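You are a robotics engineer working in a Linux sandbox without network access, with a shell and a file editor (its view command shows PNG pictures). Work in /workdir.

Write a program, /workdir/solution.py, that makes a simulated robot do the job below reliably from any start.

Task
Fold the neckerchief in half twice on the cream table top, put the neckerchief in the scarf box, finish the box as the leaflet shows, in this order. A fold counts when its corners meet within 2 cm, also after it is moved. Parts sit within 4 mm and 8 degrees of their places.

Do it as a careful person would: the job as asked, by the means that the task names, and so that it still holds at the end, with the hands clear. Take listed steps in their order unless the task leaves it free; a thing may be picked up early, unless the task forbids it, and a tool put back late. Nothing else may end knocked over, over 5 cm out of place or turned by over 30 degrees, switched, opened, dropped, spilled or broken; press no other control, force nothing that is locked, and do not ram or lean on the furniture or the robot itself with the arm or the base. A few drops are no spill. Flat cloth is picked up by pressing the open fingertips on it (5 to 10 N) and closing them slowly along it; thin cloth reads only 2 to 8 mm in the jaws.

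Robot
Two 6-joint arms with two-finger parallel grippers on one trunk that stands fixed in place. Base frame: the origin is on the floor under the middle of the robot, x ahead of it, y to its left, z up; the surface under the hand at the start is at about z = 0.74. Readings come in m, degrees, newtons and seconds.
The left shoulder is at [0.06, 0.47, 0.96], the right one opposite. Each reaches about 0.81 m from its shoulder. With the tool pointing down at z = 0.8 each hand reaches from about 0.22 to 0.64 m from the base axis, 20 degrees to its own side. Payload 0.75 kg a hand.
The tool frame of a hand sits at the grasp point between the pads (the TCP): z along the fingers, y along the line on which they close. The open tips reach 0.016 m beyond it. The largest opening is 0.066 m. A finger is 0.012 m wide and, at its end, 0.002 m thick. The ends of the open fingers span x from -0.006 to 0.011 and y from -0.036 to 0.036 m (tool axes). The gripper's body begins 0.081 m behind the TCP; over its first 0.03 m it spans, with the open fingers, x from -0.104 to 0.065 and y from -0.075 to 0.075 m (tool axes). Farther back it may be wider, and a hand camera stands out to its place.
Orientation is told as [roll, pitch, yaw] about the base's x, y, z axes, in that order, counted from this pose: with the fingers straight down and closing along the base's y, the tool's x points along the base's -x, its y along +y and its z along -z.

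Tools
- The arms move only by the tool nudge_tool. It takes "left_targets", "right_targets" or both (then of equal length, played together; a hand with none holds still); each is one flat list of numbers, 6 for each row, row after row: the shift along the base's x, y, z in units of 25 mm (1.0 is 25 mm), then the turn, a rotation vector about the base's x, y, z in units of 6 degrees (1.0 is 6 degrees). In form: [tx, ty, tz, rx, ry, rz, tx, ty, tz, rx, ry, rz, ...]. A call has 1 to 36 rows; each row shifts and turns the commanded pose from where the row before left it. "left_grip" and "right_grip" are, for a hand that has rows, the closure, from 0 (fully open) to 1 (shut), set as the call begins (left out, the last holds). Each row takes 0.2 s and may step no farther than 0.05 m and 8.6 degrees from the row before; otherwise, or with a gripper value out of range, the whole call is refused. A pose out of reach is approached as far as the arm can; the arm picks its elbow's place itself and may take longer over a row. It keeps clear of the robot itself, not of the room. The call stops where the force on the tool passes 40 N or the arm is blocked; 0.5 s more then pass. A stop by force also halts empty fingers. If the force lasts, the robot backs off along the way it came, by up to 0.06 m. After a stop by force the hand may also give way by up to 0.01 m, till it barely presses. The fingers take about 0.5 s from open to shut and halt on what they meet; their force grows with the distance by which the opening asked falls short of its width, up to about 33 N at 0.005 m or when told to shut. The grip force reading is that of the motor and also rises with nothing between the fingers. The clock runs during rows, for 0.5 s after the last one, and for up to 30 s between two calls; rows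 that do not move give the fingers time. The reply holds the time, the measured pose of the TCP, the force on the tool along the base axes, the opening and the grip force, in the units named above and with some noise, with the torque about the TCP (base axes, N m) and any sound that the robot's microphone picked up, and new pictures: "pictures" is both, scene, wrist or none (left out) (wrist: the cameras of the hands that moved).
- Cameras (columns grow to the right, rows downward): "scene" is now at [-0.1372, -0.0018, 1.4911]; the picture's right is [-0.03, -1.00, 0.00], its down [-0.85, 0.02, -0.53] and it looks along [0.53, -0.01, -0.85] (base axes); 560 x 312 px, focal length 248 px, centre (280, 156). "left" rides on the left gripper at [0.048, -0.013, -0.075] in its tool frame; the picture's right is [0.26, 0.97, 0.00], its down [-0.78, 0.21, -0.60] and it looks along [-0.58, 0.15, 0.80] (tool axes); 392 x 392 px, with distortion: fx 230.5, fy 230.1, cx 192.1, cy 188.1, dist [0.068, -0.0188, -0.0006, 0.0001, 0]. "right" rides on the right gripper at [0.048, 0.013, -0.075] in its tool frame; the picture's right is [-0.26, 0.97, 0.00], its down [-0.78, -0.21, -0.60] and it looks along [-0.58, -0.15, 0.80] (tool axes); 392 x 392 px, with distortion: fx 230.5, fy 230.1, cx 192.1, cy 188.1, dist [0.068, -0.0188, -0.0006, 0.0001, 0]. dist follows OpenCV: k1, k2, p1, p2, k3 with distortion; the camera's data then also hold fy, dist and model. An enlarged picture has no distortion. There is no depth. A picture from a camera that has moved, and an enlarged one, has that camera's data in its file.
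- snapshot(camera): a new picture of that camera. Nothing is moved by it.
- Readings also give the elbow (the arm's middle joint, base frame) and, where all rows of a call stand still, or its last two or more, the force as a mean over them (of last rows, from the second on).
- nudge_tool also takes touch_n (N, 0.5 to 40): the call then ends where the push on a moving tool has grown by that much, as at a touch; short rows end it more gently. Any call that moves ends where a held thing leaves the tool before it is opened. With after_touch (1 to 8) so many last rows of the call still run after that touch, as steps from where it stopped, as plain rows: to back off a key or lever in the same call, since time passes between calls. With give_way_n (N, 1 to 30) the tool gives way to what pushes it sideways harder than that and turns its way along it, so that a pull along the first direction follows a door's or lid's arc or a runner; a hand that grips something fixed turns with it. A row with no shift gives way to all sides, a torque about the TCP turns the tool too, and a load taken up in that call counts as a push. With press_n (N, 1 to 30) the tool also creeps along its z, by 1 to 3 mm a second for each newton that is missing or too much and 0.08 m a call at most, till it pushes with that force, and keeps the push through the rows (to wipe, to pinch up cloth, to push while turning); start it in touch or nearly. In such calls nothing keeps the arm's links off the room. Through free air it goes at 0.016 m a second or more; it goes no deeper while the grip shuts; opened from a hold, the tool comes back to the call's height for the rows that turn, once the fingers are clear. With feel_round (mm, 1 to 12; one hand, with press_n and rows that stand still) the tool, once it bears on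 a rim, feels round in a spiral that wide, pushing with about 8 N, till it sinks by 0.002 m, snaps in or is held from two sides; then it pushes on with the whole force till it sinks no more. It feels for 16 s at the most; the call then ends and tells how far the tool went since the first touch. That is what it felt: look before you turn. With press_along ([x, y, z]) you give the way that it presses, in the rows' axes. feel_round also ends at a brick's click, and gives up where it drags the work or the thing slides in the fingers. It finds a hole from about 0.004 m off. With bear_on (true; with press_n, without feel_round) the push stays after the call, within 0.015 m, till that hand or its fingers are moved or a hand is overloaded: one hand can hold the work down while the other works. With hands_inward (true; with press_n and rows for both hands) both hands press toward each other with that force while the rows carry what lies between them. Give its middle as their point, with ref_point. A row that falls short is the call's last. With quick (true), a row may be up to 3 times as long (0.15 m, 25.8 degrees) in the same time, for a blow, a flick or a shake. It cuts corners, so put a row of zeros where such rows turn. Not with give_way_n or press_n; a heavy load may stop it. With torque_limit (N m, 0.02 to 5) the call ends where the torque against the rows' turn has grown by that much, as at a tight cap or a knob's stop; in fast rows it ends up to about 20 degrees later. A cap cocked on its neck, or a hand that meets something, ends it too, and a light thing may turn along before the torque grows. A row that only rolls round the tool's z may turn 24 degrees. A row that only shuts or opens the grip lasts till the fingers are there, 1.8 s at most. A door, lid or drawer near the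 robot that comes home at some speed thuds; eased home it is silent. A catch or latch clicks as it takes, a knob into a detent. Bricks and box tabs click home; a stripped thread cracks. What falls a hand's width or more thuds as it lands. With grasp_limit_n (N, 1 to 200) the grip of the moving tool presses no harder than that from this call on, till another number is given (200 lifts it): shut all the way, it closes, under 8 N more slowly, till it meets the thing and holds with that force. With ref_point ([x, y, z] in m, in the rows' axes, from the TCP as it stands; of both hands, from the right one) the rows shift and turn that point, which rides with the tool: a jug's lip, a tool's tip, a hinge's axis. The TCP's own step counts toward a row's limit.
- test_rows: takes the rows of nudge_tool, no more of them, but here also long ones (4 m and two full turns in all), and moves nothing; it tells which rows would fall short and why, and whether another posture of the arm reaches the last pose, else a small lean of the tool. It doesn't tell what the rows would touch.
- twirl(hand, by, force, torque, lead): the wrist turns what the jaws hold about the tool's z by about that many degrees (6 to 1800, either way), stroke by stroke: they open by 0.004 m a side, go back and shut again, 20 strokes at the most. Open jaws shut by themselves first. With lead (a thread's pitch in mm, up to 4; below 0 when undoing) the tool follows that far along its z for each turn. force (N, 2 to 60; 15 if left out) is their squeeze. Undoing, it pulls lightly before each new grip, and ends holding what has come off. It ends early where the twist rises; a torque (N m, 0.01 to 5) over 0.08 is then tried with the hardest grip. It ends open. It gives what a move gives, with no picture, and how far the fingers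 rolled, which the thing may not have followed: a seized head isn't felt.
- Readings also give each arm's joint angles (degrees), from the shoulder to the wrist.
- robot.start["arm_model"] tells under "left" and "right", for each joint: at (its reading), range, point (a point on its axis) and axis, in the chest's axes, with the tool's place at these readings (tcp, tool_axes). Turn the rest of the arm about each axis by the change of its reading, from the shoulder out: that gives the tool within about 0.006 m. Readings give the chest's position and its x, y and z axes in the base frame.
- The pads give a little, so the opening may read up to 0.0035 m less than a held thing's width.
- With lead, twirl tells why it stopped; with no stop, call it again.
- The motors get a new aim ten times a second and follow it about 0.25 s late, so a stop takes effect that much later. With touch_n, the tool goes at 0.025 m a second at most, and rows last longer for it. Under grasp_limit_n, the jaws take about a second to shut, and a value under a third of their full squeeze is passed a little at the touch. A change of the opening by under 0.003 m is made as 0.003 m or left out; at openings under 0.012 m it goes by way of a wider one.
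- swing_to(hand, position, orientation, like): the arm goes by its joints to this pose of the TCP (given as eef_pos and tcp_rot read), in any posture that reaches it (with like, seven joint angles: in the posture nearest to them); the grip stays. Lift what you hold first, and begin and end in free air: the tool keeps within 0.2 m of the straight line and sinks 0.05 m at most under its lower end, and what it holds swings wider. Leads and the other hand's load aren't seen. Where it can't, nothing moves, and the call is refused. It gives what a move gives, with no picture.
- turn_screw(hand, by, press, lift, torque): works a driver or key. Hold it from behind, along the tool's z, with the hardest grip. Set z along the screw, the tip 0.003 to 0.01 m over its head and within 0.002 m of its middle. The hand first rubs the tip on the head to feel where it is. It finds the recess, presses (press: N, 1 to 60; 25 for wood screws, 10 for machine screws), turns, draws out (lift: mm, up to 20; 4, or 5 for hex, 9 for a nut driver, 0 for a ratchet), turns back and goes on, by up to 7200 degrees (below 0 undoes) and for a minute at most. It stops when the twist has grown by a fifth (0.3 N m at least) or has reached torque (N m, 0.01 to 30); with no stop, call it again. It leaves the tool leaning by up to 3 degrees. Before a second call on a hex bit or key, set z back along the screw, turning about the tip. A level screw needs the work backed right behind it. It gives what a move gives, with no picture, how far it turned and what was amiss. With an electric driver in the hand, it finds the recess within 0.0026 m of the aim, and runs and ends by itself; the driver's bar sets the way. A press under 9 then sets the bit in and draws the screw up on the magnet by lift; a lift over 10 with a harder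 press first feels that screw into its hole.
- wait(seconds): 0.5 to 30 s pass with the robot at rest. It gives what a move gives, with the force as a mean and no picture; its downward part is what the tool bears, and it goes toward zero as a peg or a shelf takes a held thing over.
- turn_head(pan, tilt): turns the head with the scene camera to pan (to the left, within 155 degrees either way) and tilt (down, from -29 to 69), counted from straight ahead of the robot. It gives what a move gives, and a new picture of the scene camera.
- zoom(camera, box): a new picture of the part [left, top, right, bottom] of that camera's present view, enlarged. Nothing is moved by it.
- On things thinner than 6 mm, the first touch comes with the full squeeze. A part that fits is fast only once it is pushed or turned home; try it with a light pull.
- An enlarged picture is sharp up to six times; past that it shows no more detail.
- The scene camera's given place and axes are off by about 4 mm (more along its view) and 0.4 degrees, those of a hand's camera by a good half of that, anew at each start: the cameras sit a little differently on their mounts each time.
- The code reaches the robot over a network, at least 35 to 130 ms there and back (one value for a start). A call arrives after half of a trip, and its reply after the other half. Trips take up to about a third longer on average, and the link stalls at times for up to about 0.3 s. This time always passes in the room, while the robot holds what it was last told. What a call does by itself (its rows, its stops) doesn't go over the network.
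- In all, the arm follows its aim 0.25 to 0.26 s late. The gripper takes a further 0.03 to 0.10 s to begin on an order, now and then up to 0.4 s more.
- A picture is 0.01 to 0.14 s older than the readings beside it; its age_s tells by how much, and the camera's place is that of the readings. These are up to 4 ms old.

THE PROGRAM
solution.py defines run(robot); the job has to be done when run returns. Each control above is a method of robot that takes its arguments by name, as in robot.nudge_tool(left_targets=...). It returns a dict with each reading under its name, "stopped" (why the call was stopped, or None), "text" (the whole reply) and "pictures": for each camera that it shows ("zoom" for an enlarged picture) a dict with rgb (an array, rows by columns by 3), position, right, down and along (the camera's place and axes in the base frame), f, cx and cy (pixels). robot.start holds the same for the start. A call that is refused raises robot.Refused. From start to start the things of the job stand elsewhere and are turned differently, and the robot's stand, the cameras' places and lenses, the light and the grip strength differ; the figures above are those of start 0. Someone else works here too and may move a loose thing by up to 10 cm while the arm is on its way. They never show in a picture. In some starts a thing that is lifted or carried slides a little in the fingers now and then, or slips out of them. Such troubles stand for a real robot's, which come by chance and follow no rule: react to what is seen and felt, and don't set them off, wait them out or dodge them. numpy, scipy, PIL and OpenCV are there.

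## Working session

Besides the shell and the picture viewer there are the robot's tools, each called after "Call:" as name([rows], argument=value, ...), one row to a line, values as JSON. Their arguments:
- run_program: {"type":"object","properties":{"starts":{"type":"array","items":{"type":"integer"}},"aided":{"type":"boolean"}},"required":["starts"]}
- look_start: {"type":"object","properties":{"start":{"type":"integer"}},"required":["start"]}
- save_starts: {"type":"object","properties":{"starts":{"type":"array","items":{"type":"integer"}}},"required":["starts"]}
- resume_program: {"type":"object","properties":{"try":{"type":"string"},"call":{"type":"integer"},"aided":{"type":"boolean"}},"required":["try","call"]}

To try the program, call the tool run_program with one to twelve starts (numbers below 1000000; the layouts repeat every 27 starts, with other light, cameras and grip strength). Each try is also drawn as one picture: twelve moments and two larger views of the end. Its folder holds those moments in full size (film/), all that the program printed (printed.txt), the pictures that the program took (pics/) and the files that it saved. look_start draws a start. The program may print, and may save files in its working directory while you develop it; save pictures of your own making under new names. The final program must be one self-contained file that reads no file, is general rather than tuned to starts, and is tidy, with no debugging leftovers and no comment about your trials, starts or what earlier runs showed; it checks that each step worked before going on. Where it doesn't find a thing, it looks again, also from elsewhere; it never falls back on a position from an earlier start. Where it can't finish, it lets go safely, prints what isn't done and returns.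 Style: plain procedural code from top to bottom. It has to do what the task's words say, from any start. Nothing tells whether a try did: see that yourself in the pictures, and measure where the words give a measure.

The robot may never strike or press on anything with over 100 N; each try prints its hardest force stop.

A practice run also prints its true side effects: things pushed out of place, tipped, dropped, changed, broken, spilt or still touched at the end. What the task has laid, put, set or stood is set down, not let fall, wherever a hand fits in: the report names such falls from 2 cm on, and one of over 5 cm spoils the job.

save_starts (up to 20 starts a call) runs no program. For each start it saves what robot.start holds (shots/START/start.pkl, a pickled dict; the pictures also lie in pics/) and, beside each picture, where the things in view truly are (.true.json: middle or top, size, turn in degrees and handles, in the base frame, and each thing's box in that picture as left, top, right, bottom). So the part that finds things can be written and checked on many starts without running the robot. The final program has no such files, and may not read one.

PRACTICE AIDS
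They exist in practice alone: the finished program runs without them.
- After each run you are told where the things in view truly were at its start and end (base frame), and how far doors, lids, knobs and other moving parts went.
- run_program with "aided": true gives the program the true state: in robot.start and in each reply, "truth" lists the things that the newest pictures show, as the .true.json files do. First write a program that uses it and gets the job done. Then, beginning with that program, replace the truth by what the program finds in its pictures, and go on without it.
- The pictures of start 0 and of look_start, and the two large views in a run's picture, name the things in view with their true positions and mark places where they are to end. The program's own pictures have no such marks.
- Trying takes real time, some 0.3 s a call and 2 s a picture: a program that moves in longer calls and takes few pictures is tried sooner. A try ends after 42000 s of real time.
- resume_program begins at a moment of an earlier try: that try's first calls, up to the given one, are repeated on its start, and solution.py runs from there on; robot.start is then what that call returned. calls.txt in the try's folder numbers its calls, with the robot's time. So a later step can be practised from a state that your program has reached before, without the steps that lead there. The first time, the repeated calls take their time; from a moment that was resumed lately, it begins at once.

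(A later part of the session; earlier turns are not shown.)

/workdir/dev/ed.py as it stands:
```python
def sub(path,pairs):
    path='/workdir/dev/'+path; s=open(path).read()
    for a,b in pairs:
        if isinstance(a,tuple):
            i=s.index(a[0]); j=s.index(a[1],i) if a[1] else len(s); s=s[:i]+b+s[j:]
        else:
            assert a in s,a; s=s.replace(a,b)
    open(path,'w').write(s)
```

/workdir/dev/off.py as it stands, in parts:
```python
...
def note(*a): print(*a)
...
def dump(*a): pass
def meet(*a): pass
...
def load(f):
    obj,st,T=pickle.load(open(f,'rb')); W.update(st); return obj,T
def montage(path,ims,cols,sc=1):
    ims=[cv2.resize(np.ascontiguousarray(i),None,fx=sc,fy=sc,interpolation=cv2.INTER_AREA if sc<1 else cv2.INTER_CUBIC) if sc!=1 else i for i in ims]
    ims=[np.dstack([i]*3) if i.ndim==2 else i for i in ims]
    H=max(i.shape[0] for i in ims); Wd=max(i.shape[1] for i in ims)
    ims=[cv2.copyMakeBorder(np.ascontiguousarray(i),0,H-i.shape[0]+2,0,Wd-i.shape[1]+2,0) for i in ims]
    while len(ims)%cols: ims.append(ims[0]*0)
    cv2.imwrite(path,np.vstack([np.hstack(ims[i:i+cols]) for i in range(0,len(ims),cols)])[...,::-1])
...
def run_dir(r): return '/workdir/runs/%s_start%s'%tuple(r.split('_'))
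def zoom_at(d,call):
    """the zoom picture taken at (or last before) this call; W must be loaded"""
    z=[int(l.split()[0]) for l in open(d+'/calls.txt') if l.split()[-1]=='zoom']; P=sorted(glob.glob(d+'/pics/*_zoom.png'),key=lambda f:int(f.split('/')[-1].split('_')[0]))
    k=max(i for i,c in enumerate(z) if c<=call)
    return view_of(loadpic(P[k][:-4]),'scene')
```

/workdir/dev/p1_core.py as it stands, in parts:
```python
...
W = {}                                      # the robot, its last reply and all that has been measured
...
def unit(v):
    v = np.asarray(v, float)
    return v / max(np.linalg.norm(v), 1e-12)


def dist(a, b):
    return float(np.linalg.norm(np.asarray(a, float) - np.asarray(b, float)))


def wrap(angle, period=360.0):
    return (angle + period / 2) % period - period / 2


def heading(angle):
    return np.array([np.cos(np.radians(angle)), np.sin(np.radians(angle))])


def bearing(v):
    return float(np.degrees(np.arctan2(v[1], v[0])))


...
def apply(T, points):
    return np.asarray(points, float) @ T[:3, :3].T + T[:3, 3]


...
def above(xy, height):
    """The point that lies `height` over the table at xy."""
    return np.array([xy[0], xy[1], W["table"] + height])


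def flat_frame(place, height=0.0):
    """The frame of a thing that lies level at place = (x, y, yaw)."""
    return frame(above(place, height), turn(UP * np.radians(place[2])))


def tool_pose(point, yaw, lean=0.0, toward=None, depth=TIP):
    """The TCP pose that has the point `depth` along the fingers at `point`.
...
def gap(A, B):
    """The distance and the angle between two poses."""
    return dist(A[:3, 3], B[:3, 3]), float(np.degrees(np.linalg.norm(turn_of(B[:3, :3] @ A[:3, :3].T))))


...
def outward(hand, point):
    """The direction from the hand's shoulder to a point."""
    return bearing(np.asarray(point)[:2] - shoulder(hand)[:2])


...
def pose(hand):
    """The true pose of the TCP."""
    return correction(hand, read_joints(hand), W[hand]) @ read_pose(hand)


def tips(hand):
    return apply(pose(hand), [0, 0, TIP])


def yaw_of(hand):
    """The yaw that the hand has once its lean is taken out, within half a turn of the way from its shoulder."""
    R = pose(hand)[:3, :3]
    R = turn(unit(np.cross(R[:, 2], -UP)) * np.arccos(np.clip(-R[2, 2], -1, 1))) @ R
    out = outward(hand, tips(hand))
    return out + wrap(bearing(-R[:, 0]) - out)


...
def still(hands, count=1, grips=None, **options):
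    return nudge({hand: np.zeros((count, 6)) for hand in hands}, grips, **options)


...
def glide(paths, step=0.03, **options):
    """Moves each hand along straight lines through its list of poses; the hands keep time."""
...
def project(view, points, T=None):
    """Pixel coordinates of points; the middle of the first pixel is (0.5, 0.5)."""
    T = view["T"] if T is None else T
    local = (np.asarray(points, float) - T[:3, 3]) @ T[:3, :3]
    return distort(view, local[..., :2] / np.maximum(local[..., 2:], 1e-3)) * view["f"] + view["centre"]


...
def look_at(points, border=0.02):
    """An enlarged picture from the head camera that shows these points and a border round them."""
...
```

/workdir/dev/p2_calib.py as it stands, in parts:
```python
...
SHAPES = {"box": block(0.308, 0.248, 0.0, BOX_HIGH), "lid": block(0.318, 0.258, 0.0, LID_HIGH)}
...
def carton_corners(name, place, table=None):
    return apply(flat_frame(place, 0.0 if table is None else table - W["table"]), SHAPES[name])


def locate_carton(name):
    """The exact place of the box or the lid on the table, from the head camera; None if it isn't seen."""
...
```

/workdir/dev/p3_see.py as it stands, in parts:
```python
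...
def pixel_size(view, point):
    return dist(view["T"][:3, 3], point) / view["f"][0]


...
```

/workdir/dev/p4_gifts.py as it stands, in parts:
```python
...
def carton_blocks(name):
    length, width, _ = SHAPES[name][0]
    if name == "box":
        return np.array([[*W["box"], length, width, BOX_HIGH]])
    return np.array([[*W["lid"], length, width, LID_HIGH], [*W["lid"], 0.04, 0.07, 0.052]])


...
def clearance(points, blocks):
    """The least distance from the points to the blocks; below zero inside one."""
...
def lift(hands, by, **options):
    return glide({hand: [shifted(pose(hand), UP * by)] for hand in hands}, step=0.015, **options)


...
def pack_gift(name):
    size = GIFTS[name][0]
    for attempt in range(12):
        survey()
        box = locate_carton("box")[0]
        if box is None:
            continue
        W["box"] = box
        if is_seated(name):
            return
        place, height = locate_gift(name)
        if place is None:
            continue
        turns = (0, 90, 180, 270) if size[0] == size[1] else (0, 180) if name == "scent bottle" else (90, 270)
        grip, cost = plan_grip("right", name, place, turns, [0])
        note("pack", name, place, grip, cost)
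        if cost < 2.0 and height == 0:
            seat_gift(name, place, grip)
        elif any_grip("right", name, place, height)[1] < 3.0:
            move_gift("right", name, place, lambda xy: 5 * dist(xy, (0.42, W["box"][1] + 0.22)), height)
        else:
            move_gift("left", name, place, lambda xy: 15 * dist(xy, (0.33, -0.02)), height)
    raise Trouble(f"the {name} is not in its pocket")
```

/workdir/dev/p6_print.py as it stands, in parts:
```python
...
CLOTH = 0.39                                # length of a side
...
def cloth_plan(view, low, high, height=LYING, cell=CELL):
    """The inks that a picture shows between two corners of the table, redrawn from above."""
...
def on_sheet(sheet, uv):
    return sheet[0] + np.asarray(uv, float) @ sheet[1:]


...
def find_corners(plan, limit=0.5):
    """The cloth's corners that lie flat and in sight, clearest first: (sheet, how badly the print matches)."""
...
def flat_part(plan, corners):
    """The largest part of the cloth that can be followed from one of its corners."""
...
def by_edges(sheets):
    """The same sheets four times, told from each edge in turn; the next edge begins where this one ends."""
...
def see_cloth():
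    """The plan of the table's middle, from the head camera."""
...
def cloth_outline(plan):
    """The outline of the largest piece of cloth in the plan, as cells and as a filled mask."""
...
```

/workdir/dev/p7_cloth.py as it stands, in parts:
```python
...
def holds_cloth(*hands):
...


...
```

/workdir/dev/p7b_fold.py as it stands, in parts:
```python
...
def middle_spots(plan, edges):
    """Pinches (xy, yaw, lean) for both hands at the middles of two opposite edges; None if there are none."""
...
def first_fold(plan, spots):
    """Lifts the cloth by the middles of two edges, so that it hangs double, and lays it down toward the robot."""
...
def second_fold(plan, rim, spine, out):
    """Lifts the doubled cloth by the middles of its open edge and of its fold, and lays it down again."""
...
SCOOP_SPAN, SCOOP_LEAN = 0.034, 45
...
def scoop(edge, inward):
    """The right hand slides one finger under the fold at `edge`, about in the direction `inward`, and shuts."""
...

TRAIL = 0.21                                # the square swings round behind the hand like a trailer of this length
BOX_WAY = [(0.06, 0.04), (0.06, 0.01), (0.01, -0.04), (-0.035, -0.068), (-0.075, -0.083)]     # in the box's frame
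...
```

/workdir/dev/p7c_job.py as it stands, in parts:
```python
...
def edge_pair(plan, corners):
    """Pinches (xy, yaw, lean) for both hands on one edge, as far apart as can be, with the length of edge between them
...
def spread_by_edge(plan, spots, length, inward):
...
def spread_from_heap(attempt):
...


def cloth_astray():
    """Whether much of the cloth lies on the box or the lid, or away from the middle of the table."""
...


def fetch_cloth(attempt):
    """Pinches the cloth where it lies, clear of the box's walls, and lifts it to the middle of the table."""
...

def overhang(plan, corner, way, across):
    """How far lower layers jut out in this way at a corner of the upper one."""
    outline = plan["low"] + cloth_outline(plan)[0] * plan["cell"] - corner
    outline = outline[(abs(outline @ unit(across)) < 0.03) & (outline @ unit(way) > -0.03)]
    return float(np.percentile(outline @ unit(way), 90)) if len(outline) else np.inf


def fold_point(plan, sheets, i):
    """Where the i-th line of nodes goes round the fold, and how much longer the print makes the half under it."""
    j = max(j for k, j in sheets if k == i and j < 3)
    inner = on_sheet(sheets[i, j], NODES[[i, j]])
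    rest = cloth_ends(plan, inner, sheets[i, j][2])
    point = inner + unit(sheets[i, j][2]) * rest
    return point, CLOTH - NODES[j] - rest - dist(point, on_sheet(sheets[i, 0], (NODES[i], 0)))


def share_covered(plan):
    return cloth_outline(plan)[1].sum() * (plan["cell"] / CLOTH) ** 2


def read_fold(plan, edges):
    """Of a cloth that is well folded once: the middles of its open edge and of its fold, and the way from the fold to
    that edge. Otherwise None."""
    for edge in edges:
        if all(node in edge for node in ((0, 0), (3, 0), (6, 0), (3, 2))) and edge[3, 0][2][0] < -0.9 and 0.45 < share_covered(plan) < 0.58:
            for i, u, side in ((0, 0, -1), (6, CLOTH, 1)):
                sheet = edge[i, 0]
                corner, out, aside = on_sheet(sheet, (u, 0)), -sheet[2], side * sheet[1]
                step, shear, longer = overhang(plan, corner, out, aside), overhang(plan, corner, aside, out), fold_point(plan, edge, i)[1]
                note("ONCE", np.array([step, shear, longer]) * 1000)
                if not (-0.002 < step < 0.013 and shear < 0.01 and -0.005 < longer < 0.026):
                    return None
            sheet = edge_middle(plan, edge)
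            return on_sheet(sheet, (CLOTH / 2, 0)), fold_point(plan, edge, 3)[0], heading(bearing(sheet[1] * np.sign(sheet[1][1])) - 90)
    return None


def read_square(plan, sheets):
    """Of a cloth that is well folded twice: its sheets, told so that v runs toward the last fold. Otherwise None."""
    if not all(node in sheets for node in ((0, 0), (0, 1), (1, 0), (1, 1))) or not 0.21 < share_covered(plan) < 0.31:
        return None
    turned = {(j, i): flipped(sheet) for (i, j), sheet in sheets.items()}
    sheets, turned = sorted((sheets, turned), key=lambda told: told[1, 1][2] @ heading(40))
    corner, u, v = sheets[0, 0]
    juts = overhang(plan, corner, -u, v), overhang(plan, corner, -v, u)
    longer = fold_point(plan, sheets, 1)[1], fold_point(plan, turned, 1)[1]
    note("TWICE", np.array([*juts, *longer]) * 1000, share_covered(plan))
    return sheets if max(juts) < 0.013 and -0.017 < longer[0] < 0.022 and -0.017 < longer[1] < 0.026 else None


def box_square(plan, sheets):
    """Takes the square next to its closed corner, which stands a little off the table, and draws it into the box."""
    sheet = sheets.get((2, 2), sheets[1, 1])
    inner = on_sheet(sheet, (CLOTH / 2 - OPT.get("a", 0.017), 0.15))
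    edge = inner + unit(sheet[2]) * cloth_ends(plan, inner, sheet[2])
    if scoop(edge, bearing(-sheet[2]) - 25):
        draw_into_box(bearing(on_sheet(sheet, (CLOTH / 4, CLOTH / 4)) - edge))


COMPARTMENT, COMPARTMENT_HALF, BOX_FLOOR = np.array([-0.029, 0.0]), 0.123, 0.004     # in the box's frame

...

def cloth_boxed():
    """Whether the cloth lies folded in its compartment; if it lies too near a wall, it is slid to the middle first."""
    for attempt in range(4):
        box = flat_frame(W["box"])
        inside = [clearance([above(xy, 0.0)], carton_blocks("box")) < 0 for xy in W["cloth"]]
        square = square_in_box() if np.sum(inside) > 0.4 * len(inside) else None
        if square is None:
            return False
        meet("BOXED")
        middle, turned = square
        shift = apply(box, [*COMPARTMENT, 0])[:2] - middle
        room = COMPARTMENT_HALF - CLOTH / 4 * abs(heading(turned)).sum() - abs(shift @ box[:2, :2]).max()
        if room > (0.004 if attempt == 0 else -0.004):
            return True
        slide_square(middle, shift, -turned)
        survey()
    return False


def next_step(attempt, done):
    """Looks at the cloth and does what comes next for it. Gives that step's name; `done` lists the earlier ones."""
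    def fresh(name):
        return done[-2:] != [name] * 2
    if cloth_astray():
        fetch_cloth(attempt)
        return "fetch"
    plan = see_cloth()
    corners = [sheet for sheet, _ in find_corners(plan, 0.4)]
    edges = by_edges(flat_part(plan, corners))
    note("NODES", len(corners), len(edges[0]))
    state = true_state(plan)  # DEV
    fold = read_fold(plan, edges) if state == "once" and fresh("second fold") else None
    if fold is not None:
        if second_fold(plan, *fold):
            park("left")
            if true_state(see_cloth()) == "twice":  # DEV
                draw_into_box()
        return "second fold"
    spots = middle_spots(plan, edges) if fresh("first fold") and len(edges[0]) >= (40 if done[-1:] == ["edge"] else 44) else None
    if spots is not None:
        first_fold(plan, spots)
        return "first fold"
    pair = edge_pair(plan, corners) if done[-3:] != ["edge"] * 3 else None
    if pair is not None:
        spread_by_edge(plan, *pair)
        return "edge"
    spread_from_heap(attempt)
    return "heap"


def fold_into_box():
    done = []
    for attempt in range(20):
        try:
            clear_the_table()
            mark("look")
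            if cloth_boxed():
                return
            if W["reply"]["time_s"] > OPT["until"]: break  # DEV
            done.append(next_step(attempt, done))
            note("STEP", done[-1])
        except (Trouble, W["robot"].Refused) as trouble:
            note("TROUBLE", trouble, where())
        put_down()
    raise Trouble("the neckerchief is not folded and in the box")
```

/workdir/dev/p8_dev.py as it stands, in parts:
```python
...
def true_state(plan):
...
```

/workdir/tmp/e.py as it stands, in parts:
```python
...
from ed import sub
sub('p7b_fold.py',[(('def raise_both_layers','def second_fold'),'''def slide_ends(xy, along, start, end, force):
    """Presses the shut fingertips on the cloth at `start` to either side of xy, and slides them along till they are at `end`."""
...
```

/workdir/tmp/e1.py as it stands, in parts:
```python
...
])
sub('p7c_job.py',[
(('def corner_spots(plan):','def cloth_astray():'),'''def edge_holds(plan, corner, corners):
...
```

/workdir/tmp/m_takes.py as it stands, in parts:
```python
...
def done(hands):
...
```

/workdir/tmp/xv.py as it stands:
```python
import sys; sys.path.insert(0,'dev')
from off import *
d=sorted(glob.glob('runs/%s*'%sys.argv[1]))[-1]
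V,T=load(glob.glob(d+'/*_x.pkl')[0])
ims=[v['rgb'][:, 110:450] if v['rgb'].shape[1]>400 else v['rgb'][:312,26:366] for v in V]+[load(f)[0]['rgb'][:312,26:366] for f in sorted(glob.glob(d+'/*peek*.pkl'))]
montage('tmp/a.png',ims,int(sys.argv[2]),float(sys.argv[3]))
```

```bash
cd /workdir; cat runs/101*/log.txt | cut -c1-240; python3 tmp/xv.py 101 4 1.1; tail -62 runs/101*/calls.txt | cut -c1-100 | sed -n 1,30p
```

```text
549 #318 resumed 318 ['stopped', 'text', 'time_s', 'left_eef_pos', 'left_tcp_rot', 'left_ft_force']
565 #328 before [ 0.589 -0.01   0.742  0.585 -0.013  0.744  0.581 -0.003  0.741  0.586  0.     0.742] 0.27
565 #328 before MEET [(5, 1, 0), (6, 3, 2)] max 13
565 #328 TWICE [-1.891  7.716 -2.226 -9.392] 0.25551610782380013
578 #336 down [array([-0.799,  2.352,  3.718])]
580 #337 scoop [ 0.343 -0.078] 36.20455969169767 16.204559691697668 [-0.693  2.224  1.308]
584 #338 slid [-1.767 -2.032  1.524]
589 #339 scooped 0.0035
590 #340 raised 0.003
590 #340 draw 57 59.25941361543856
608 #353 in [ 0.476 -0.424  0.746  0.475 -0.426  0.748  0.47  -0.423  0.745  0.471 -0.419  0.747] 0.26
608 #353 in MEET [(3, 1, 0), (5, 3, 2)] max 8
608 #354 IN BOX [-0.636  8.402] 9 0.2621170282708744 [  9.635 -22.099] -9.392957389858424
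620 #363 down [array([-0.615, -1.927,  2.261])]
621 #365 !! nudge_tool stopped in row 3 (right hand): the force on the tool passed its limit at 121 N (the readings are from after the stop); the commanded pose is now the measured one []
623 #365 slide [ 14.15  -29.166   3.88 ] 11.408460914845117
626 #366 slide [ 9.649 -8.372  4.126] 3.112314137059005
631 #376 IN BOX [1.704 5.095] 8 0.25940828402366867 [ 5.966 -9.566] 1.2971781562034437
631 #377 BOXED [ 0.462 -0.392  0.746  0.453 -0.395  0.748  0.455 -0.392  0.745  0.456 -0.388  0.746] 0.27
631 #377 BOXED MEET [(4, 3, 2), (5, 2, 1)] max 10
631 #377 boxed True
631 #378 end [ 0.462 -0.392  0.746  0.453 -0.395  0.748  0.455 -0.392  0.745  0.456 -0.388  0.746] 0.27
631 #378 end MEET [(4, 3, 2), (5, 2, 1)] max 10
631 #379 MARK gifts 379
318 548.8 s snapshot
319 548.8 s snapshot
320 550.2 s nudge_tool
321 552.4 s nudge_tool
322 554.3 s nudge_tool
323 556.1 s nudge_tool
324 558.3 s nudge_tool
325 559.3 s nudge_tool
326 564.7 s nudge_tool
327 564.8 s zoom
328 564.9 s snapshot
329 571.6 s nudge_tool
330 573.0 s nudge_tool
331 573.8 s nudge_tool
332 574.6 s nudge_tool
333 575.4 s nudge_tool
334 576.1 s nudge_tool
335 576.9 s nudge_tool
336 577.7 s nudge_tool
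337 579.5 s nudge_tool
338 583.7 s nudge_tool
339 589.4 s nudge_tool
340 590.4 s nudge_tool
341 591.6 s nudge_tool
342 599.4 s nudge_tool
343 600.8 s nudge_tool
344 602.5 s nudge_tool
345 603.3 s nudge_tool
346 607.5 s nudge_tool
347 607.5 s snapshot
```

View /workdir/tmp/a.png

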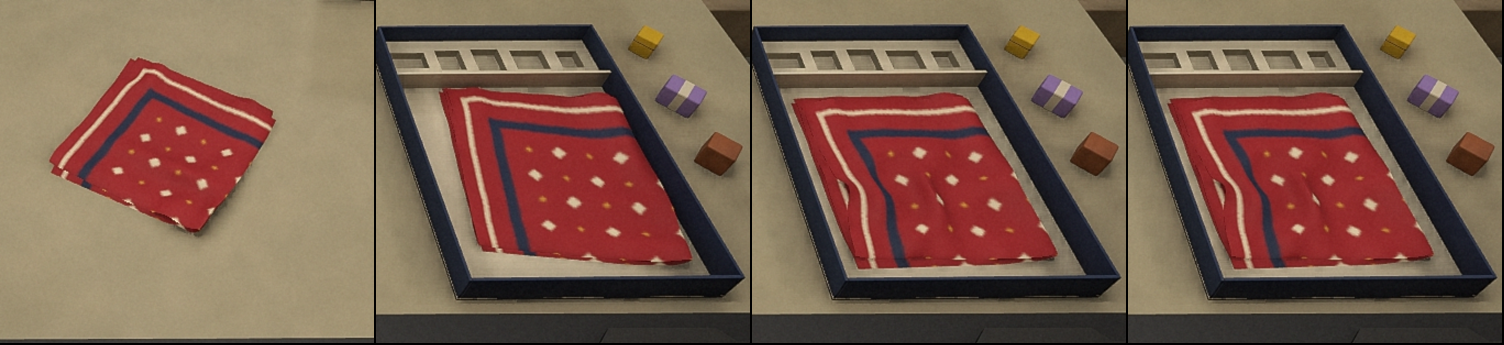

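```bash
cd /workdir; grep -H "passed its limit" runs/*/log.txt | sed 's/nudge_tool stopped in//; s/the force on the tool passed its limit//; s/(the readings.*//' | cut -c1-120; grep -c . runs/095*/log.txt | tr '\n' ' '; grep -h "!!" runs/095*/log.txt | cut -c1-150 | head -20
```

```text
runs/095_start1/log.txt:354 #178 !!  row 2 (left hand):  at 40 N 
runs/095_start16/log.txt:830 #415 !!  row 19 (left hand):  at 40 N 
runs/095_start16/log.txt:844 #418 !!  row 4 (left hand):  at 40 N 
runs/101_start6/log.txt:621 #365 !!  row 3 (right hand):  at 121 N 
runs/095_start0/log.txt:257 runs/095_start1/log.txt:320 runs/095_start11/log.txt:541 runs/095_start12/log.txt:295 runs/095_start16/log.txt:302 runs/095_start2/log.txt:410 runs/095_start21/log.txt:292 runs/095_start23/log.txt:324 runs/095_start24/log.txt:336 runs/095_start5/log.txt:310 runs/095_start6/log.txt:244 runs/095_start9/log.txt:380 354 #178 !! nudge_tool stopped in row 2 (left hand): the force on the tool passed its limit at 40 N (the readings are from after the stop) (hand on th
1076 #539 !! nudge_tool stopped in row 5 (right hand): it sank and bears again, or is held from two sides; the commanded pose is now the measured one 
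182 #110 !! nudge_tool stopped in row 13 (right hand): the held thing left the tool; the commanded pose is now the measured one []
1272 #723 !! nudge_tool None ['left hand out of reach, approached as far as the arm can: row 1 (row 1: the arm is stretched; short by 0.01 m and 1.0 d
1342 #777 !! nudge_tool None ['left hand out of reach, approached as far as the arm can: row 3 (row 3: the arm is stretched; short by 0.005 m and 0.0 
1381 #805 !! nudge_tool None ['left hand out of reach, approached as far as the arm can: row 3 (row 3: the arm is stretched; short by 0.006 m and 0.0 
1421 #832 !! nudge_tool None ['left hand out of reach, approached as far as the arm can: row 3 (row 3: the arm is stretched; short by 0.014 m and 0.0 
644 #344 !! nudge_tool stopped in row 12 (right hand): the held thing left the tool; the commanded pose is now the measured one []
830 #415 !! nudge_tool stopped in row 19 (left hand): the force on the tool passed its limit at 40 N (the readings are from after the stop) (hand on t
844 #418 !! nudge_tool stopped in row 4 (left hand): the force on the tool passed its limit at 40 N (the readings are from after the stop); the comman
1052 #528 !! nudge_tool None ["left hand out of reach, approached as far as the arm can: row 3 (row 3: the arm would meet the robot's body; short by 0
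358 #192 !! nudge_tool stopped in row 7 (left hand): the held thing left the tool; the commanded pose is now the measured one []
1010 #529 !! nudge_tool stopped in row 7 (left hand): the held thing left the tool; the commanded pose is now the measured one []
1526 #884 !! nudge_tool stopped in row 10 (right hand): the held thing left the tool; the commanded pose is now the measured one []
1710 #1078 !! nudge_tool stopped in row 5 (right hand): it sank and bears again, or is held from two sides; the commanded pose is now the measured one
1067 #580 !! nudge_tool stopped in row 5 (right hand): it sank and bears again, or is held from two sides; the commanded pose is now the measured one 
1032 #541 !! nudge_tool stopped in row 5 (right hand): it sank and bears again, or is held from two sides; the commanded pose is now the measured one 
202 #113 !! nudge_tool stopped in row 14 (right hand): the held thing left the tool; the commanded pose is now the measured one []
1281 #697 !! nudge_tool stopped in row 10 (right hand): the held thing left the tool; the commanded pose is now the measured one []
1332 #729 !! nudge_tool stopped in row 5 (right hand): it sank and bears again, or is held from two sides; the commanded pose is now the measured one 
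```

```bash
cd /workdir
python3 - <<'E'
import sys; sys.path.insert(0,'dev')
from ed import sub
sub('p7b_fold.py',[(("TRAIL = 0.21",None),'''TRAIL = 0.14                                # the square swings round behind the hand like a trailer of this length
BOX_WAY = [(0.04, 0.08), (0.04, 0.045), (-0.055, -0.051)]       # this and the next are in the box's frame
COMPARTMENT, COMPARTMENT_HALF, BOX_FLOOR = np.array([-0.029, 0.0]), 0.123, 0.004


def overhang(plan, corner, way, across):
    """How far lower layers jut out in this way at a corner of the upper one."""
    outline = plan["low"] + cloth_outline(plan)[0] * plan["cell"] - corner
    outline = outline[(abs(outline @ unit(across)) < 0.03) & (outline @ unit(way) > -0.03)]
    return float(np.percentile(outline @ unit(way), 90)) if len(outline) else np.inf


def share_covered(plan):
    return cloth_outline(plan)[1].sum() * (plan["cell"] / CLOTH) ** 2


def square_in_box():
    """Of a cloth that lies well folded at the box: the shift that would centre it, and its turn from the walls. Otherwise None."""
    view = look_at(carton_corners("box", W["box"]), 0.02)
    plan = cloth_plan(view, W["box"][:2] - [0.2, 0.2], W["box"][:2] + [0.16, 0.22], BOX_FLOOR + 0.003)
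    dump("boxed", view)
    sheets = flat_part(plan, [sheet for sheet, _ in find_corners(plan, 0.5)])
    if (0, 0) not in sheets or len(sheets) < 3 or share_covered(plan) > 0.32:
        return None
    corner, u, v = sheets[0, 0]
    juts = overhang(plan, corner, -u, v), overhang(plan, corner, -v, u)
    sheet = sheets.get((1, 1), sheets[0, 0])
    shift = apply(flat_frame(W["box"]), [*COMPARTMENT, 0])[:2] - on_sheet(sheet, (CLOTH / 4, CLOTH / 4))
    turned = wrap(bearing(sheet[1] + sheet[2]) - 45 - W["box"][2], 90)
    note("IN BOX", np.array(juts) * 1000, len(sheets), share_covered(plan), shift * 1000, turned)
    return (shift, turned) if max(juts) < 0.018 else None


def draw_into_box(trailing):
    """The right hand draws the square, whose middle lies in the direction `trailing` from it, over the box's wall.

    It never pushes the cloth, and the last stretch, across the compartment, turns the square in line with the walls.
    """
    box, xy = flat_frame(W["box"]), tips("right")[:2]
    twist, path, lean = yaw_of("right") - trailing, [], SCOOP_LEAN
    goals = apply(box, np.c_[BOX_WAY, np.zeros(len(BOX_WAY))])[:, :2]
    for goal in goals:
        while dist(xy, goal) > 0.008 and len(path) < 120:
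            turned = np.clip(wrap(bearing(xy - goal) - trailing), -75, 75)
            xy = xy - 0.01 * heading(trailing + turned)
            trailing += np.degrees(0.01 / TRAIL * np.sin(np.radians(turned)))
            to_wall = apply(np.linalg.inv(box), [*xy, 0])[1] - SHAPES["box"][0][1]
            height = min(np.interp(to_wall, (0.03, 0.13), (0.075, 0.03)), np.interp(dist(xy, goals[-1]), (0, 0.15), (0.028, 0.075)))
            lean = max(lean - 3, 12)
            yaw = np.clip(trailing + twist, *outward("right", xy) + np.array([-150, 150]))
            path.append(tool_pose(above(xy, height), yaw, lean, yaw - 90))
    note("draw", len(path), trailing)
    for part in (path[:4:2], path[4::2] + path[-1:]):
        glide({"right": part}, step=0.021, rest=1)
        if not holds_cloth("right") or gap(pose("right"), part[-1])[0] > 0.03:
            return
    square = square_in_box()
    shift = 0.025 * unit(goals[-1] - goals[-2]) if square is None else square[0]
    xy = np.clip(apply(np.linalg.inv(box), [*(tips("right")[:2] + shift), 0])[:2], (-0.115, -0.098), (0.0, 0.0))
    glide({"right": [tool_pose(above(apply(box, [*xy, 0]), 0.022), yaw)]}, step=0.01, rest=1)
    still(["right"], 3, {"right": 0.02})
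    lift(["right"], 0.08)
''')])
sub('p7c_job.py',[(('def overhang','def fold_point'),''),(('def share_covered','def read_fold'),''),
(('COMPARTMENT, COMP','def next_step'),'''def cloth_boxed():
    """Whether the cloth lies folded in its compartment."""
    inside = [clearance([above(xy, 0.0)], carton_blocks("box")) < 0 for xy in W["cloth"]]
    square = square_in_box() if np.sum(inside) > 0.6 * len(inside) else None
    if square is None:
        return False
    meet("BOXED")
    shift, turned = square
    return CLOTH / 4 * abs(heading(turned)).sum() + abs(shift @ flat_frame(W["box"])[:2, :2]).max() < COMPARTMENT_HALF + 0.035


'''),
(('def next_step','def fold_into_box'),'''def next_step(attempt, done):
    """Looks at the cloth and does what comes next for it. Gives that step's name; `done` lists the earlier ones."""
    def fresh(name, times=2):
        return done[-times:] != [name] * times
    if cloth_astray():
        fetch_cloth(attempt)
        return "fetch"
    plan = see_cloth()
    corners = [sheet for sheet, _ in find_corners(plan, 0.4)]
    edges = by_edges(flat_part(plan, corners))
    note("NODES", len(corners), len(edges[0]))
    true_state(plan)  # DEV
    square = read_square(plan, edges[0]) if fresh("box", 4) else None
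    if square is not None:
        box_square(plan, square, done.count("box"))
        return "box"
    fold = read_fold(plan, edges) if fresh("second fold") else None
    if fold is not None:
        second_fold(plan, *fold)
        return "second fold"
    spots = middle_spots(plan, edges) if fresh("first fold") and len(edges[0]) >= (40 if done[-1:] == ["edge"] else 44) else None
    if spots is not None:
        first_fold(plan, spots)
        return "first fold"
    pair = edge_pair(plan, corners) if fresh("edge", 3) else None
    if pair is not None:
        spread_by_edge(plan, *pair)
        return "edge"
    spread_from_heap(attempt)
    return "heap"


'''),
('def box_square(plan, sheets):','def box_square(plan, sheets, attempt):'),
('OPT.get("a", 0.017)','(0.017, 0.005, 0.035)[attempt % 3]'),
('''    if scoop(edge, bearing''','''    box = locate_carton("box")[0]
    W["box"] = W["box"] if box is None else box
    if scoop(edge, bearing'''),
('-0.017 < longer[0] < 0.022 and -0.017 < longer[1] < 0.026','-0.015 < longer[0] < 0.022 and -0.014 < longer[1] < 0.026'),
])
E
sed -n 1,60p dev/p2_calib.py; sed -n 150,217p dev/p2_calib.py
```

```text
# ---------------------------------------------------------------- box and lid, and calibration on them

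def block(length, width, low, high):
    return np.array([[x * length / 2, y * width / 2, z] for z in (low, high)
                     for x, y in ((1, 1), (-1, 1), (-1, -1), (1, -1))])


BOX_HIGH, LID_HIGH = 0.040, 0.022
SHAPES = {"box": block(0.308, 0.248, 0.0, BOX_HIGH), "lid": block(0.318, 0.258, 0.0, LID_HIGH)}


def find_carton(name, view):
    """The rough place (x, y, yaw of the long side) of the box or the lid, or None."""
    half, cell, low = SHAPES[name][0, :2], 0.005, np.array([0.0, -1.0])
    rgb, seen = plan_of(view, low, (0.95, 1.0), SHAPES[name][-1, 2], cell)
    dark = navy(view, rgb) if name == "lid" else np.clip(-colour(view, rgb, 0.5)[2] - 0.2, 0, 1)
    dark = np.where(seen, dark, 0.3).astype(np.float32)
    grid = np.stack(np.mgrid[-48:49, -48:49], -1) * cell
    best = (0.45, None)
    for yaw in range(-90, 90, 3):
        out = (abs(grid @ np.array([heading(yaw), heading(yaw + 90)]).T) - half).max(-1)
        around = (out > 0.012) & (out < 0.025) if name == "lid" else (out > 0.02) & (out < 0.03)
        parts = ([(out < -0.003, 1.0), (around, -1.0)] if name == "lid" else
                 [((out > -0.008) & (out < 0.002), 1.0), (out < -0.03, -1.0), (around, -0.3)])
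        pattern = sum(weight * part / part.sum() for part, weight in parts).astype(np.float32)
        score = cv2.filter2D(dark, -1, pattern)
        at = np.unravel_index(score.argmax(), score.shape)
        if score[at] > best[0]:
            best = score[at], np.r_[low + np.array(at) * cell, yaw]
    return best[1]


def outline_edges(view, corners, reach, T=None):
    """Points where the picture steps from navy to light, sought within `reach` pixels of a block's outline.

    Each row: the edge's two corners, the share of the way between them, the pixel and the outward normal.
    """
    T = view["T"] if T is None else T
    if "edges" not in view:
        red, blue, _ = colour(view)
        view["edges"] = blue - red, view["rgb"] @ np.array([0.6, 0.4, 0.0]) / W[view["camera"]]["tint"][1]
    blueness, lightness = view["edges"]
    local = (corners - T[:3, 3]) @ T[:3, :3]
    hull = ConvexHull(local[:, :2] / np.maximum(local[:, 2:], 1e-3), qhull_options="QJ").vertices
    share, along = np.linspace(0.04, 0.96, 24)[:, None], np.arange(-reach - 3, reach + 3.01, 0.5)
    found = []
    for a, b in zip(hull, np.roll(hull, -1)):
        if dist(corners[a], corners[b]) < 0.1:
            continue
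        points = corners[a] * (1 - share) + corners[b] * share
        pixels = project(view, points, T)
        tangent = project(view, points + 1e-3 * (corners[b] - corners[a]), T) - pixels
        normal = tangent[:, ::-1] * [1, -1] / np.maximum(np.linalg.norm(tangent, axis=1, keepdims=True), 1e-9)
        lines = pixels[:, None] + normal[:, None] * along[:, None]
        blue, light, inside = sample(blueness, lines), sample(lightness, lines), in_picture(view, lines)
        fits = (light[:, :-12] < 0.6 * light[:, 12:]) & (abs(blue[:, 12:]) < 0.25) & (light[:, 12:] > 0.4)
        if view["camera"] != "scene":       # the black fingers are no carton
            fits &= blue[:, :-12] > 0.3

    z = np.zeros(len(start))
    for reach in (4, 3, None):
        z = least_squares(misses, z, loss="soft_l1", f_scale=0.5, max_nfev=15).x
        errors, places, table = unpack(z)
        if reach:
            views = [(view, name, outline_edges(view, carton_corners(name, places[name], table), reach,
                                                camera_frame(view, errors[view["camera"]])))
                     for view, name in {(id(view), name): (view, name) for view, _, _ in views for name in places}.values()]
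    for camera, found in errors.items():
        W[camera].update(found)
    W.update(places, table=table)
    return float(np.median(abs(misses(z)))), sum(len(edges) for _, _, edges in views)


def lay_out():
    """Notes where the table begins, and the y on which the cloth is spread: between box and lid, ahead of the robot."""
    W["middle"] = W["box"][1] + 0.385
    free = carton_corners("box", W["box"])[:, 1].max() + 0.23, carton_corners("lid", W["lid"])[:, 1].min() - 0.23
    W["cloth middle"] = float(np.clip(0.0, *free) if free[0] < free[1] else np.mean(free))
    W["fold line"] = float(max(np.clip(free[1], -0.075, -0.045), free[0] - 0.025))
    W["cloth high"] = 0.05
    view = look()
    red, blue, light = colour(view, plan_of(view, (0.2, W["middle"] - 0.2), (0.3, W["middle"] + 0.3), 0.0, 0.004)[0])
    cream = ((np.hypot(red, blue) < 0.12) & (light > -0.4)).mean(1) > 0.3
    W["near"] = 0.2 + 0.004 * int(np.flatnonzero(np.r_[True, ~cream[:-5]]).max())


def calibrate():
    """Looks at the box and the lid with all three cameras, and from that finds how the readings are off."""
    target = {"left": "lid", "right": "box"}
    for attempt in range(4):
        park(*HANDS)
        head = W["robot"].turn_head(pan=(0, 0, 6, -6)[attempt], tilt=(44, 48, 50, 50)[attempt])
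        learn_tint(view_of(head["pictures"]["scene"], "scene"))
        views = []
        for name in SHAPES:
            place, view = locate_carton(name)
            if place is not None:
                W[name] = place
                views.append((view, name, outline_edges(view, carton_corners(name, place), 6)))
        if len(views) < 2:
            continue
        tours = {hand: survey_poses(hand, above(W[target[hand]], 0.02)) for hand in HANDS}
        seen = {hand: 0 for hand in HANDS}
        for k in range(max(map(len, tours.values()))):
            goals = {hand: tour[k] for hand, tour in tours.items() if k < len(tour)}
            swing(goals, rest=3, pictures="wrist", grips={hand: JAWS for hand in goals})
            for hand in goals:
                view, name = hand_view(hand), target[hand]
                if k == 0:
                    learn_tint(view)
                edges = match_outline(view, carton_corners(name, W[name]))
                if edges is not None:
                    views.append((view, name, edges))
                    seen[hand] += 1
        park(*HANDS)
        again = {name: locate_carton(name)[0] for name in SHAPES}
        if any(place is None or dist(place[:2], W[name][:2]) > 0.002 for name, place in again.items()):
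            continue
        if min(seen.values()) < 5:
            continue
        miss, count = adjust(views)
        note("calibrated", seen, miss, count)
        if miss < 0.4 and count > 500:
            lay_out()
            return
    raise Trouble("the box and the lid were not seen clearly")
```

```bash
cd /workdir; cat tmp/gifts.py; python3 tmp/gifts.py 095; grep -H "left the tool" runs/095*/log.txt | cut -c1-75; grep -h EXC runs/095*/log.txt | grep -v fold_into | cut -c1-150
```

```text
import sys; sys.path.insert(0,'dev')
from off import *
for d in sorted(glob.glob('runs/%s_*'%sys.argv[1]),key=lambda d:int(d.split('start')[1])):
    f=glob.glob(d+'/*_x.pkl')
    if not f: continue
    V,T=load(f[0])
    if len(sys.argv)>2: print(json.dumps(T)[:3500]); break
    b=[t for k,t in T.items() if k=='scarf box'][0]
    B=np.linalg.inv(frame(b['centre'],turn(UP*np.radians(W['box'][2]))))
    o=[]
    for n in GIFTS:
        t=[t for k,t in T.items() if n in k]
        if not t: o.append(n[:5]+' ?'); continue
        t=t[0]; p=apply(B,t['centre']); o.append('%s %+.0f %+.0f z%.1f'%(n[:5],(p[0]-POCKET_ROW)*1000,(p[1]-GIFTS[n][3])*1000,(t['centre'][2]-.74-GIFTS[n][0][2]/2)*1000))
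    print(d.split('_')[-1],' | '.join(o))
start0 scent +0 +1 z8.0 | cedar +1 +0 z3.5 | ring  -1 +1 z4.0 | guest -1 +0 z4.0 | lip b -1 +1 z3.5
start1 scent -1 +0 z8.0 | cedar +1 +1 z3.5 | ring  +0 -0 z4.0 | guest -1 -1 z4.0 | lip b -0 -1 z3.5
start2 scent -138 +55 z-2.0 | cedar -1 +1 z3.5 | ring  +0 +1 z4.0 | guest +3 +1 z7.0 | lip b +0 +1 z3.5
start5 scent +0 -0 z8.0 | cedar -0 -1 z3.5 | ring  +0 -1 z4.0 | guest +0 +0 z4.0 | lip b -1 -1 z3.5
start6 scent +0 -0 z8.0 | cedar -0 -1 z3.5 | ring  +0 +0 z4.0 | guest +1 +0 z8.0 | lip b -1 -1 z3.5
start9 scent -103 +101 z-2.0 | cedar -2 +1 z7.5 | ring  +1 +0 z4.0 | guest -1 +0 z4.0 | lip b +2 -0 z3.5
start11 scent +1 -0 z8.0 | cedar -21 +138 z-0.5 | ring  -58 +181 z0.0 | guest +66 -67 z4.0 | lip b +0 -1 z3.5
start12 scent +1 -0 z8.0 | cedar -1 -1 z3.5 | ring  -1 +0 z4.0 | guest +1 +0 z4.0 | lip b -1 -0 z3.5
start16 scent -1 +1 z8.0 | cedar -1 +1 z3.5 | ring  -0 +2 z4.0 | guest +0 +1 z4.0 | lip b -0 +1 z3.5
start21 scent -1 +1 z8.0 | cedar +1 +1 z3.5 | ring  +1 +2 z4.0 | guest +0 +2 z4.0 | lip b -0 +1 z3.5
start23 scent -0 +1 z8.0 | cedar -1 +2 z3.5 | ring  -1 +2 z4.0 | guest -0 +1 z4.0 | lip b +1 -1 z3.5
start24 scent +1 -1 z8.0 | cedar -1 -0 z3.5 | ring  +1 +1 z10.0 | guest +0 -0 z4.0 | lip b -1 -1 z3.5
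runs/095_start11/log.txt:182 #110 !! nudge_tool stopped in row 13 (right ha
runs/095_start12/log.txt:644 #344 !! nudge_tool stopped in row 12 (right ha
runs/095_start2/log.txt:358 #192 !! nudge_tool stopped in row 7 (left hand)
runs/095_start2/log.txt:1010 #529 !! nudge_tool stopped in row 7 (left hand
runs/095_start2/log.txt:1526 #884 !! nudge_tool stopped in row 10 (right ha
runs/095_start24/log.txt:202 #113 !! nudge_tool stopped in row 14 (right ha
runs/095_start24/log.txt:1281 #697 !! nudge_tool stopped in row 10 (right h
runs/095_start5/log.txt:1202 #633 !! nudge_tool stopped in row 7 (left hand
runs/095_start9/log.txt:1040 #535 !! nudge_tool stopped in row 5 (left hand
1283 #687 EXC pack_gift Trouble('the ring case cannot be reached') move_gift<pack_gift<stage
1609 #958 EXC pack_gift Trouble('the cedar block is not in its pocket') pack_gift<stage
2093 #1285 EXC pack_gift Trouble('the ring case is not in its pocket') pack_gift<stage
2231 #1418 EXC pack_gift Trouble('the guest soap is not in its pocket') pack_gift<stage
1269 #781 EXC pack_gift Trouble('the guest soap cannot be reached') move_gift<pack_gift<stage
1333 #745 EXC pack_gift Trouble('the scent bottle is not in its pocket') pack_gift<stage
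1534 #964 EXC pack_gift Trouble('the guest soap is not in its pocket') pack_gift<stage
1353 #797 EXC pack_gift Trouble('the ring case is not in its pocket') pack_gift<stage
1340 #731 EXC pack_gift Trouble('the guest soap cannot be reached') move_gift<pack_gift<stage
673 #414 EXC pack_gift Trouble('the scent bottle cannot be reached') move_gift<pack_gift<stage
728 #462 EXC pack_gift Trouble('the cedar block cannot be reached') move_gift<pack_gift<stage
857 #590 EXC pack_gift Trouble('the guest soap cannot be reached') move_gift<pack_gift<stage
1388 #759 EXC pack_gift Trouble('the scent bottle is not in its pocket') pack_gift<stage
1488 #827 EXC pack_gift Trouble('the cedar block cannot be reached') move_gift<pack_gift<stage
```

```bash
cd /workdir; python3 - <<'E'
import json,glob
t=json.load(open('shots/3/pics/000_scene.true.json'))
for x in t['things']: print(x)
E
grep -A40 "MARK gifts" runs/095_start0/log.txt | cut -c1-170
```

```text
{'name': 'neckerchief', 'centre': [0.424, -0.053, 0.758], 'corners': [[0.475, -0.2, 0.741], [0.545, -0.014, 0.743], [0.339, 0.03, 0.741], [0.385, -0.205, 0.741]], 'top_z': 0.803, 'own_corners': [[0.427, 0.051, 0.741], [0.36, -0.06, 0.741], [0.418, -0.197, 0.741], [0.545, -0.014, 0.743]], 'lies_open': 0.24, 'box': [258, 181, 312, 216]}
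{'name': 'cream table top', 'top': [0.56, 0.0, 0.74], 'size': [1.39, 0.73], 'yaw': -90.0}
{'name': 'scarf box', 'top': [0.359, -0.385, 0.744], 'size': [0.244, 0.243], 'yaw': -90.0}
{'name': 'scarf box lid', 'centre': [0.39, 0.458, 0.766], 'size': [0.258, 0.318, 0.052], 'yaw': -3.0, 'tilt': 0, 'foot_top_z': [0.74, 0.792], 'box': [116, 187, 212, 242]}
{'name': 'scent bottle', 'centre': [0.447, 0.209, 0.756], 'size': [0.039, 0.021, 0.033], 'yaw': -179.0, 'tilt': 0, 'foot_top_z': [0.74, 0.773], 'box': [224, 193, 229, 203]}
{'name': 'cedar block', 'centre': [0.602, 0.135, 0.755], 'size': [0.027, 0.027, 0.031], 'yaw': 47.0, 'tilt': 0, 'foot_top_z': [0.74, 0.771]}
{'name': 'ring case', 'centre': [0.545, 0.248, 0.755], 'size': [0.03, 0.03, 0.03], 'yaw': -84.0, 'tilt': 0, 'foot_top_z': [0.74, 0.77], 'box': [218, 179, 225, 187]}
{'name': 'guest soap', 'centre': [0.658, -0.32, 0.754], 'size': [0.036, 0.026, 0.028], 'yaw': 150.0, 'tilt': 0, 'foot_top_z': [0.74, 0.768], 'box': [319, 159, 325, 167]}
{'name': 'lip balm', 'centre': [0.594, -0.331, 0.754], 'size': [0.023, 0.023, 0.029], 'yaw': -82.0, 'tilt': 0, 'foot_top_z': [0.74, 0.769]}
{'name': 'scarf box', 'centre': [0.39, -0.385, 0.76], 'size': [0.25, 0.31, 0.04], 'yaw': -90.0, 'tilt': 0, 'foot_top_z': [0.74, 0.78], 'box': [316, 172, 392, 234]}
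564 #318 MARK gifts 318
564 #325 gift_in scent bottle scene [  0.713   0.157 -10.648] 0.31
564 #325 pack scent bottle [  0.713   0.157 -10.648] None inf
564 #325 move left scent bottle [  0.713   0.157 -10.648] (0, 54) [ 0.34  -0.017  0.   ]
581 #327 gift_in scent bottle left [  0.713   0.156 -11.679] 0.41
586 #330 at grip [-0.321  0.384 -0.791]
588 #331 gripped 0.0204 12.9 [2.253 1.464 0.715]
599 #337 set down [ 0.329 -0.666 -1.067]
610 #348 gift_in scent bottle scene [  0.342  -0.019 180.485] 0.22
610 #348 pack scent bottle [  0.342  -0.019 180.485] (180, 0) 0.4059326297037387
619 #350 gift_in scent bottle right [ 0.34  -0.019  1.467] 0.53
626 #357 at grip [-0.935 -0.829 -0.747]
629 #358 gripped 0.0204 13.2 [-0.825 -1.75  -2.437]
646 #370 over [-0.482  0.242 19.229] [ 0.113 -0.    -0.113] [1.7, 0.2, 0.0] 0.0204
648 #371 pressed [-1.24   2.377 12.955] [ 0.513  0.191 -0.333] [-6.9, -1.1, 10.9] 0.0204
650 #372 more [-1.34   2.375 12.855] [ 0.513  0.191 -0.333] [-7.3, -1.6, 12.6] 0.0204
652 #373 more [-1.588  2.612 12.548] [ 0.613  0.292 -0.339] [-9.3, -1.4, 15.6] 0.0204
654 #374 more [-1.692  2.722 12.043] [ 0.61   0.293 -0.336] [-10.6, -4.6, 17.0] 0.0204
669 #384 set down [-1.54   0.038  2.525]
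678 #395 gift_in scent bottle scene [  0.342  -0.017 180.986] 0.26
678 #395 pack scent bottle [  0.342  -0.017 180.986] (180, 0) 0.40297033932310633
687 #397 gift_in scent bottle right [  0.341  -0.017 182.641] 0.58
693 #402 at grip [-0.157 -2.562 -4.223]
696 #403 gripped 0.0204 12.9 [-0.378 -3.367 -5.417]
710 #413 over [-0.236  0.446 19.263] [-0.136  0.046  0.204] [-2.9, -1.2, 0.8] 0.0204
712 #414 pressed [-1.067  2.28  12.788] [0.364 0.251 0.382] [-11.8, -5.0, 11.6] 0.0204
714 #415 more [-1.378  2.453 12.592] [0.363 0.254 0.383] [-10.8, -4.6, 11.9] 0.0204
717 #416 more [-1.874  3.2   12.074] [0.463 0.256 0.383] [-11.7, -4.7, 15.3] 0.0204
719 #417 more [-2.155  3.652  7.372] [0.465 0.253 0.476] [-13.3, -4.5, 19.1] 0.0204
726 #427 seated? scent bottle [ 0.001 -0.    -3.081] 0.864004218940899
726 #427 DONE pack_gift scent bottle
726 #434 gift_in cedar block scene [ 0.622  0.427 88.831] 0.34
726 #434 pack cedar block [ 0.622  0.427 88.831] None inf
726 #434 move left cedar block [ 0.622  0.427 88.831] (270, 0) [ 0.34  -0.017 45.   ]
739 #436 gift_in cedar block left [ 0.622  0.427 89.091] 0.29
747 #443 at grip [-1.066 -0.118 -2.545]
750 #444 gripped 0.0264 12.1 [-0.655  0.166 -2.53 ]
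762 #450 set down [-0.402 -0.866  0.576]
772 #461 gift_in cedar block scene [ 0.341 -0.019 44.914] 0.19
772 #461 pack cedar block [ 0.341 -0.019 44.914] (0, 0) 0.09640393949160693
781 #463 gift_in cedar block right [ 0.339 -0.018 45.261] 0.41
```

```bash
cd /workdir; grep -B3 -A9 "left the tool" runs/095_start{11,12,2,24,5,9}/log.txt | grep -v "seated?\|NODES\|STATE\|down \[a\|MARK" | cut -d/ -f2- | sed 's/095_start//; s/.log.txt//; s/nudge_tool stopped in//; s/the commanded.*//' | cut -c1-120 | grep -A5 "left the tool" | head -64
```

```text
11:182 #110 !!  row 13 (right hand): the held thing left the tool; 
11-210 #129 pressed [array([ 1.604, -1.559,  1.841])]
11-215 #130 stuck [0.012]
11-216 #131 stuck [0.012]
11-218 #132 pinched [('left', 0.0112)]
11-219 #133 lifted [0.002]
--
12:644 #344 !!  row 12 (right hand): the held thing left the tool; 
12-648 #345 STEP heap
12-658 #347 haul [array([-3.,  3.,  4.])] [0.0022]
12-687 #369 pressed [array([ 3.96 , -3.647,  3.51 ])]
12-692 #370 stuck [0.0208]
12-694 #371 stuck [0.0208]
--
2:358 #192 !!  row 7 (left hand): the held thing left the tool; 
2-365 #194 tip left 0 (array([0.502, 0.066]), -49.99999999999999, np.int64(6))
2-375 #203 pressed [array([ 3.29 , -2.783,  2.59 ])]
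2-381 #204 pinched [('left', 0.0029)]
2-382 #205 lifted [0.0029]
2-382 #205 lay away 0.21329597980977555 0.1 {'left': -95.38933361420186, 'right': 83.56262614604853}
--
2:1010 #529 !!  row 7 (left hand): the held thing left the tool; 
2-1033 #540 gift_in scent bottle scene [ 0.594  0.552 98.919] 0.85
2-1033 #540 pack scent bottle [ 0.594  0.552 98.919] None inf
2-1033 #540 move left scent bottle [ 0.594  0.552 98.919] (270, 0) [ 0.34  -0.026 45.   ]
2-1043 #542 gift_in scent bottle left [ 0.596  0.551 99.495] 0.61
2-1047 #545 at grip [-0.056 -1.045  0.781]
--
2:1526 #884 !!  row 10 (right hand): the held thing left the tool; 
2-1534 #894 gift_in guest soap scene [ 0.525 -0.345 98.616] 1.34
2-1534 #901 gift_in guest soap scene [ 0.525 -0.345 98.12 ] 1.43
2-1534 #908 gift_in guest soap scene [ 0.525 -0.345 99.053] 1.35
2-1534 #915 gift_in guest soap scene [ 0.525 -0.345 99.093] 1.36
--
--
24:202 #113 !!  row 14 (right hand): the held thing left the tool; 
24-211 #115 tip right 0 (array([ 0.554, -0.047]), 80.0, np.int64(24))
24-221 #124 pressed [array([2.043, 4.02 , 7.025])]
24-226 #125 pinched [('right', 0.0023)]
24-228 #126 lifted [0.0023]
24-234 #127 haul [array([ 8., -6., -3.]), array([12.,  8., 19.])] [0.0022, 0.0023]
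--
24:1281 #697 !!  row 10 (right hand): the held thing left the tool; 
24-1296 #710 gift_in ring case scene [ 0.324 -0.141 37.819] 0.21
24-1296 #710 pack ring case [ 0.324 -0.141 37.819] (0, 0) 0.09311559734193456
24-1305 #712 gift_in ring case right [ 0.326 -0.14  38.951] 0.28
24-1308 #714 at grip [ 0.689 -0.034 -0.01 ]
24-1310 #715 gripped 0.0293 13.9 [-0.335 -0.867 -0.922]
--
5:1202 #633 !!  row 7 (left hand): the held thing left the tool; 
5-1222 #644 gift_in ring case scene [0.552 0.398 3.006] 0.29
5-1222 #644 pack ring case [0.552 0.398 3.006] None inf
5-1222 #644 move left ring case [0.552 0.398 3.006] (0, 0) [  0.34   -0.027 315.   ]
5-1233 #646 gift_in ring case left [0.552 0.398 2.354] 0.83
5-1237 #649 at grip [-1.157  0.423 -0.217]
--
9:1040 #535 !!  row 5 (left hand): the held thing left the tool; 
9-1063 #546 gift_in scent bottle scene [ 0.412  0.559 89.683] 0.98
9-1063 #546 pack scent bottle [ 0.412  0.559 89.683] None inf
9-1063 #546 move left scent bottle [ 0.412  0.559 89.683] (270, 0) [ 0.28  -0.023 45.   ]
9-1072 #548 gift_in scent bottle left [ 0.414  0.559 87.924] 0.70
9-1078 #553 at grip [-1.376 -0.808 -1.969]
```

```bash
cd /workdir; cat > tmp/gl.py <<'E'
import sys; sys.path.insert(0,'dev')
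from off import *
import re
# crops of gifts: RUN_S:call:camera:x:y
ims=[]
for a in sys.argv[3:]:
    r,call,x,y=a.split(':'); d=run_dir(r); load(glob.glob(d+'/*_x.pkl')[0])
    v=zoom_at(d,int(call)); p=project(v,above((float(x),float(y)),.015)).astype(int); h=int(.04/pixel_size(v,above((float(x),float(y)),0)))
    im=cv2.copyMakeBorder(v['rgb'],200,200,200,200,0)[p[1]+200-h:p[1]+200+h,p[0]+200-h:p[0]+200+h]; ims.append(cv2.resize(im,(200,200),interpolation=cv2.INTER_CUBIC))
montage('tmp/a.png',ims,int(sys.argv[1]),float(sys.argv[2]))
E
python3 tmp/gl.py 8 1 $(for s in 0 11 2; do grep "gift_in .* scene \[" runs/095_start$s/log.txt | sed 's/\[/ /; s/\]/ /' | awk -v s=$s '{c=substr($2,2); k=$4; key=k int($7*50) int($8*50); if(!(key in seen)){seen[key]=1; print "095_" s ":" c ":" $7 ":" $8}}'; done | head -48)
```

```text
(no output)
```

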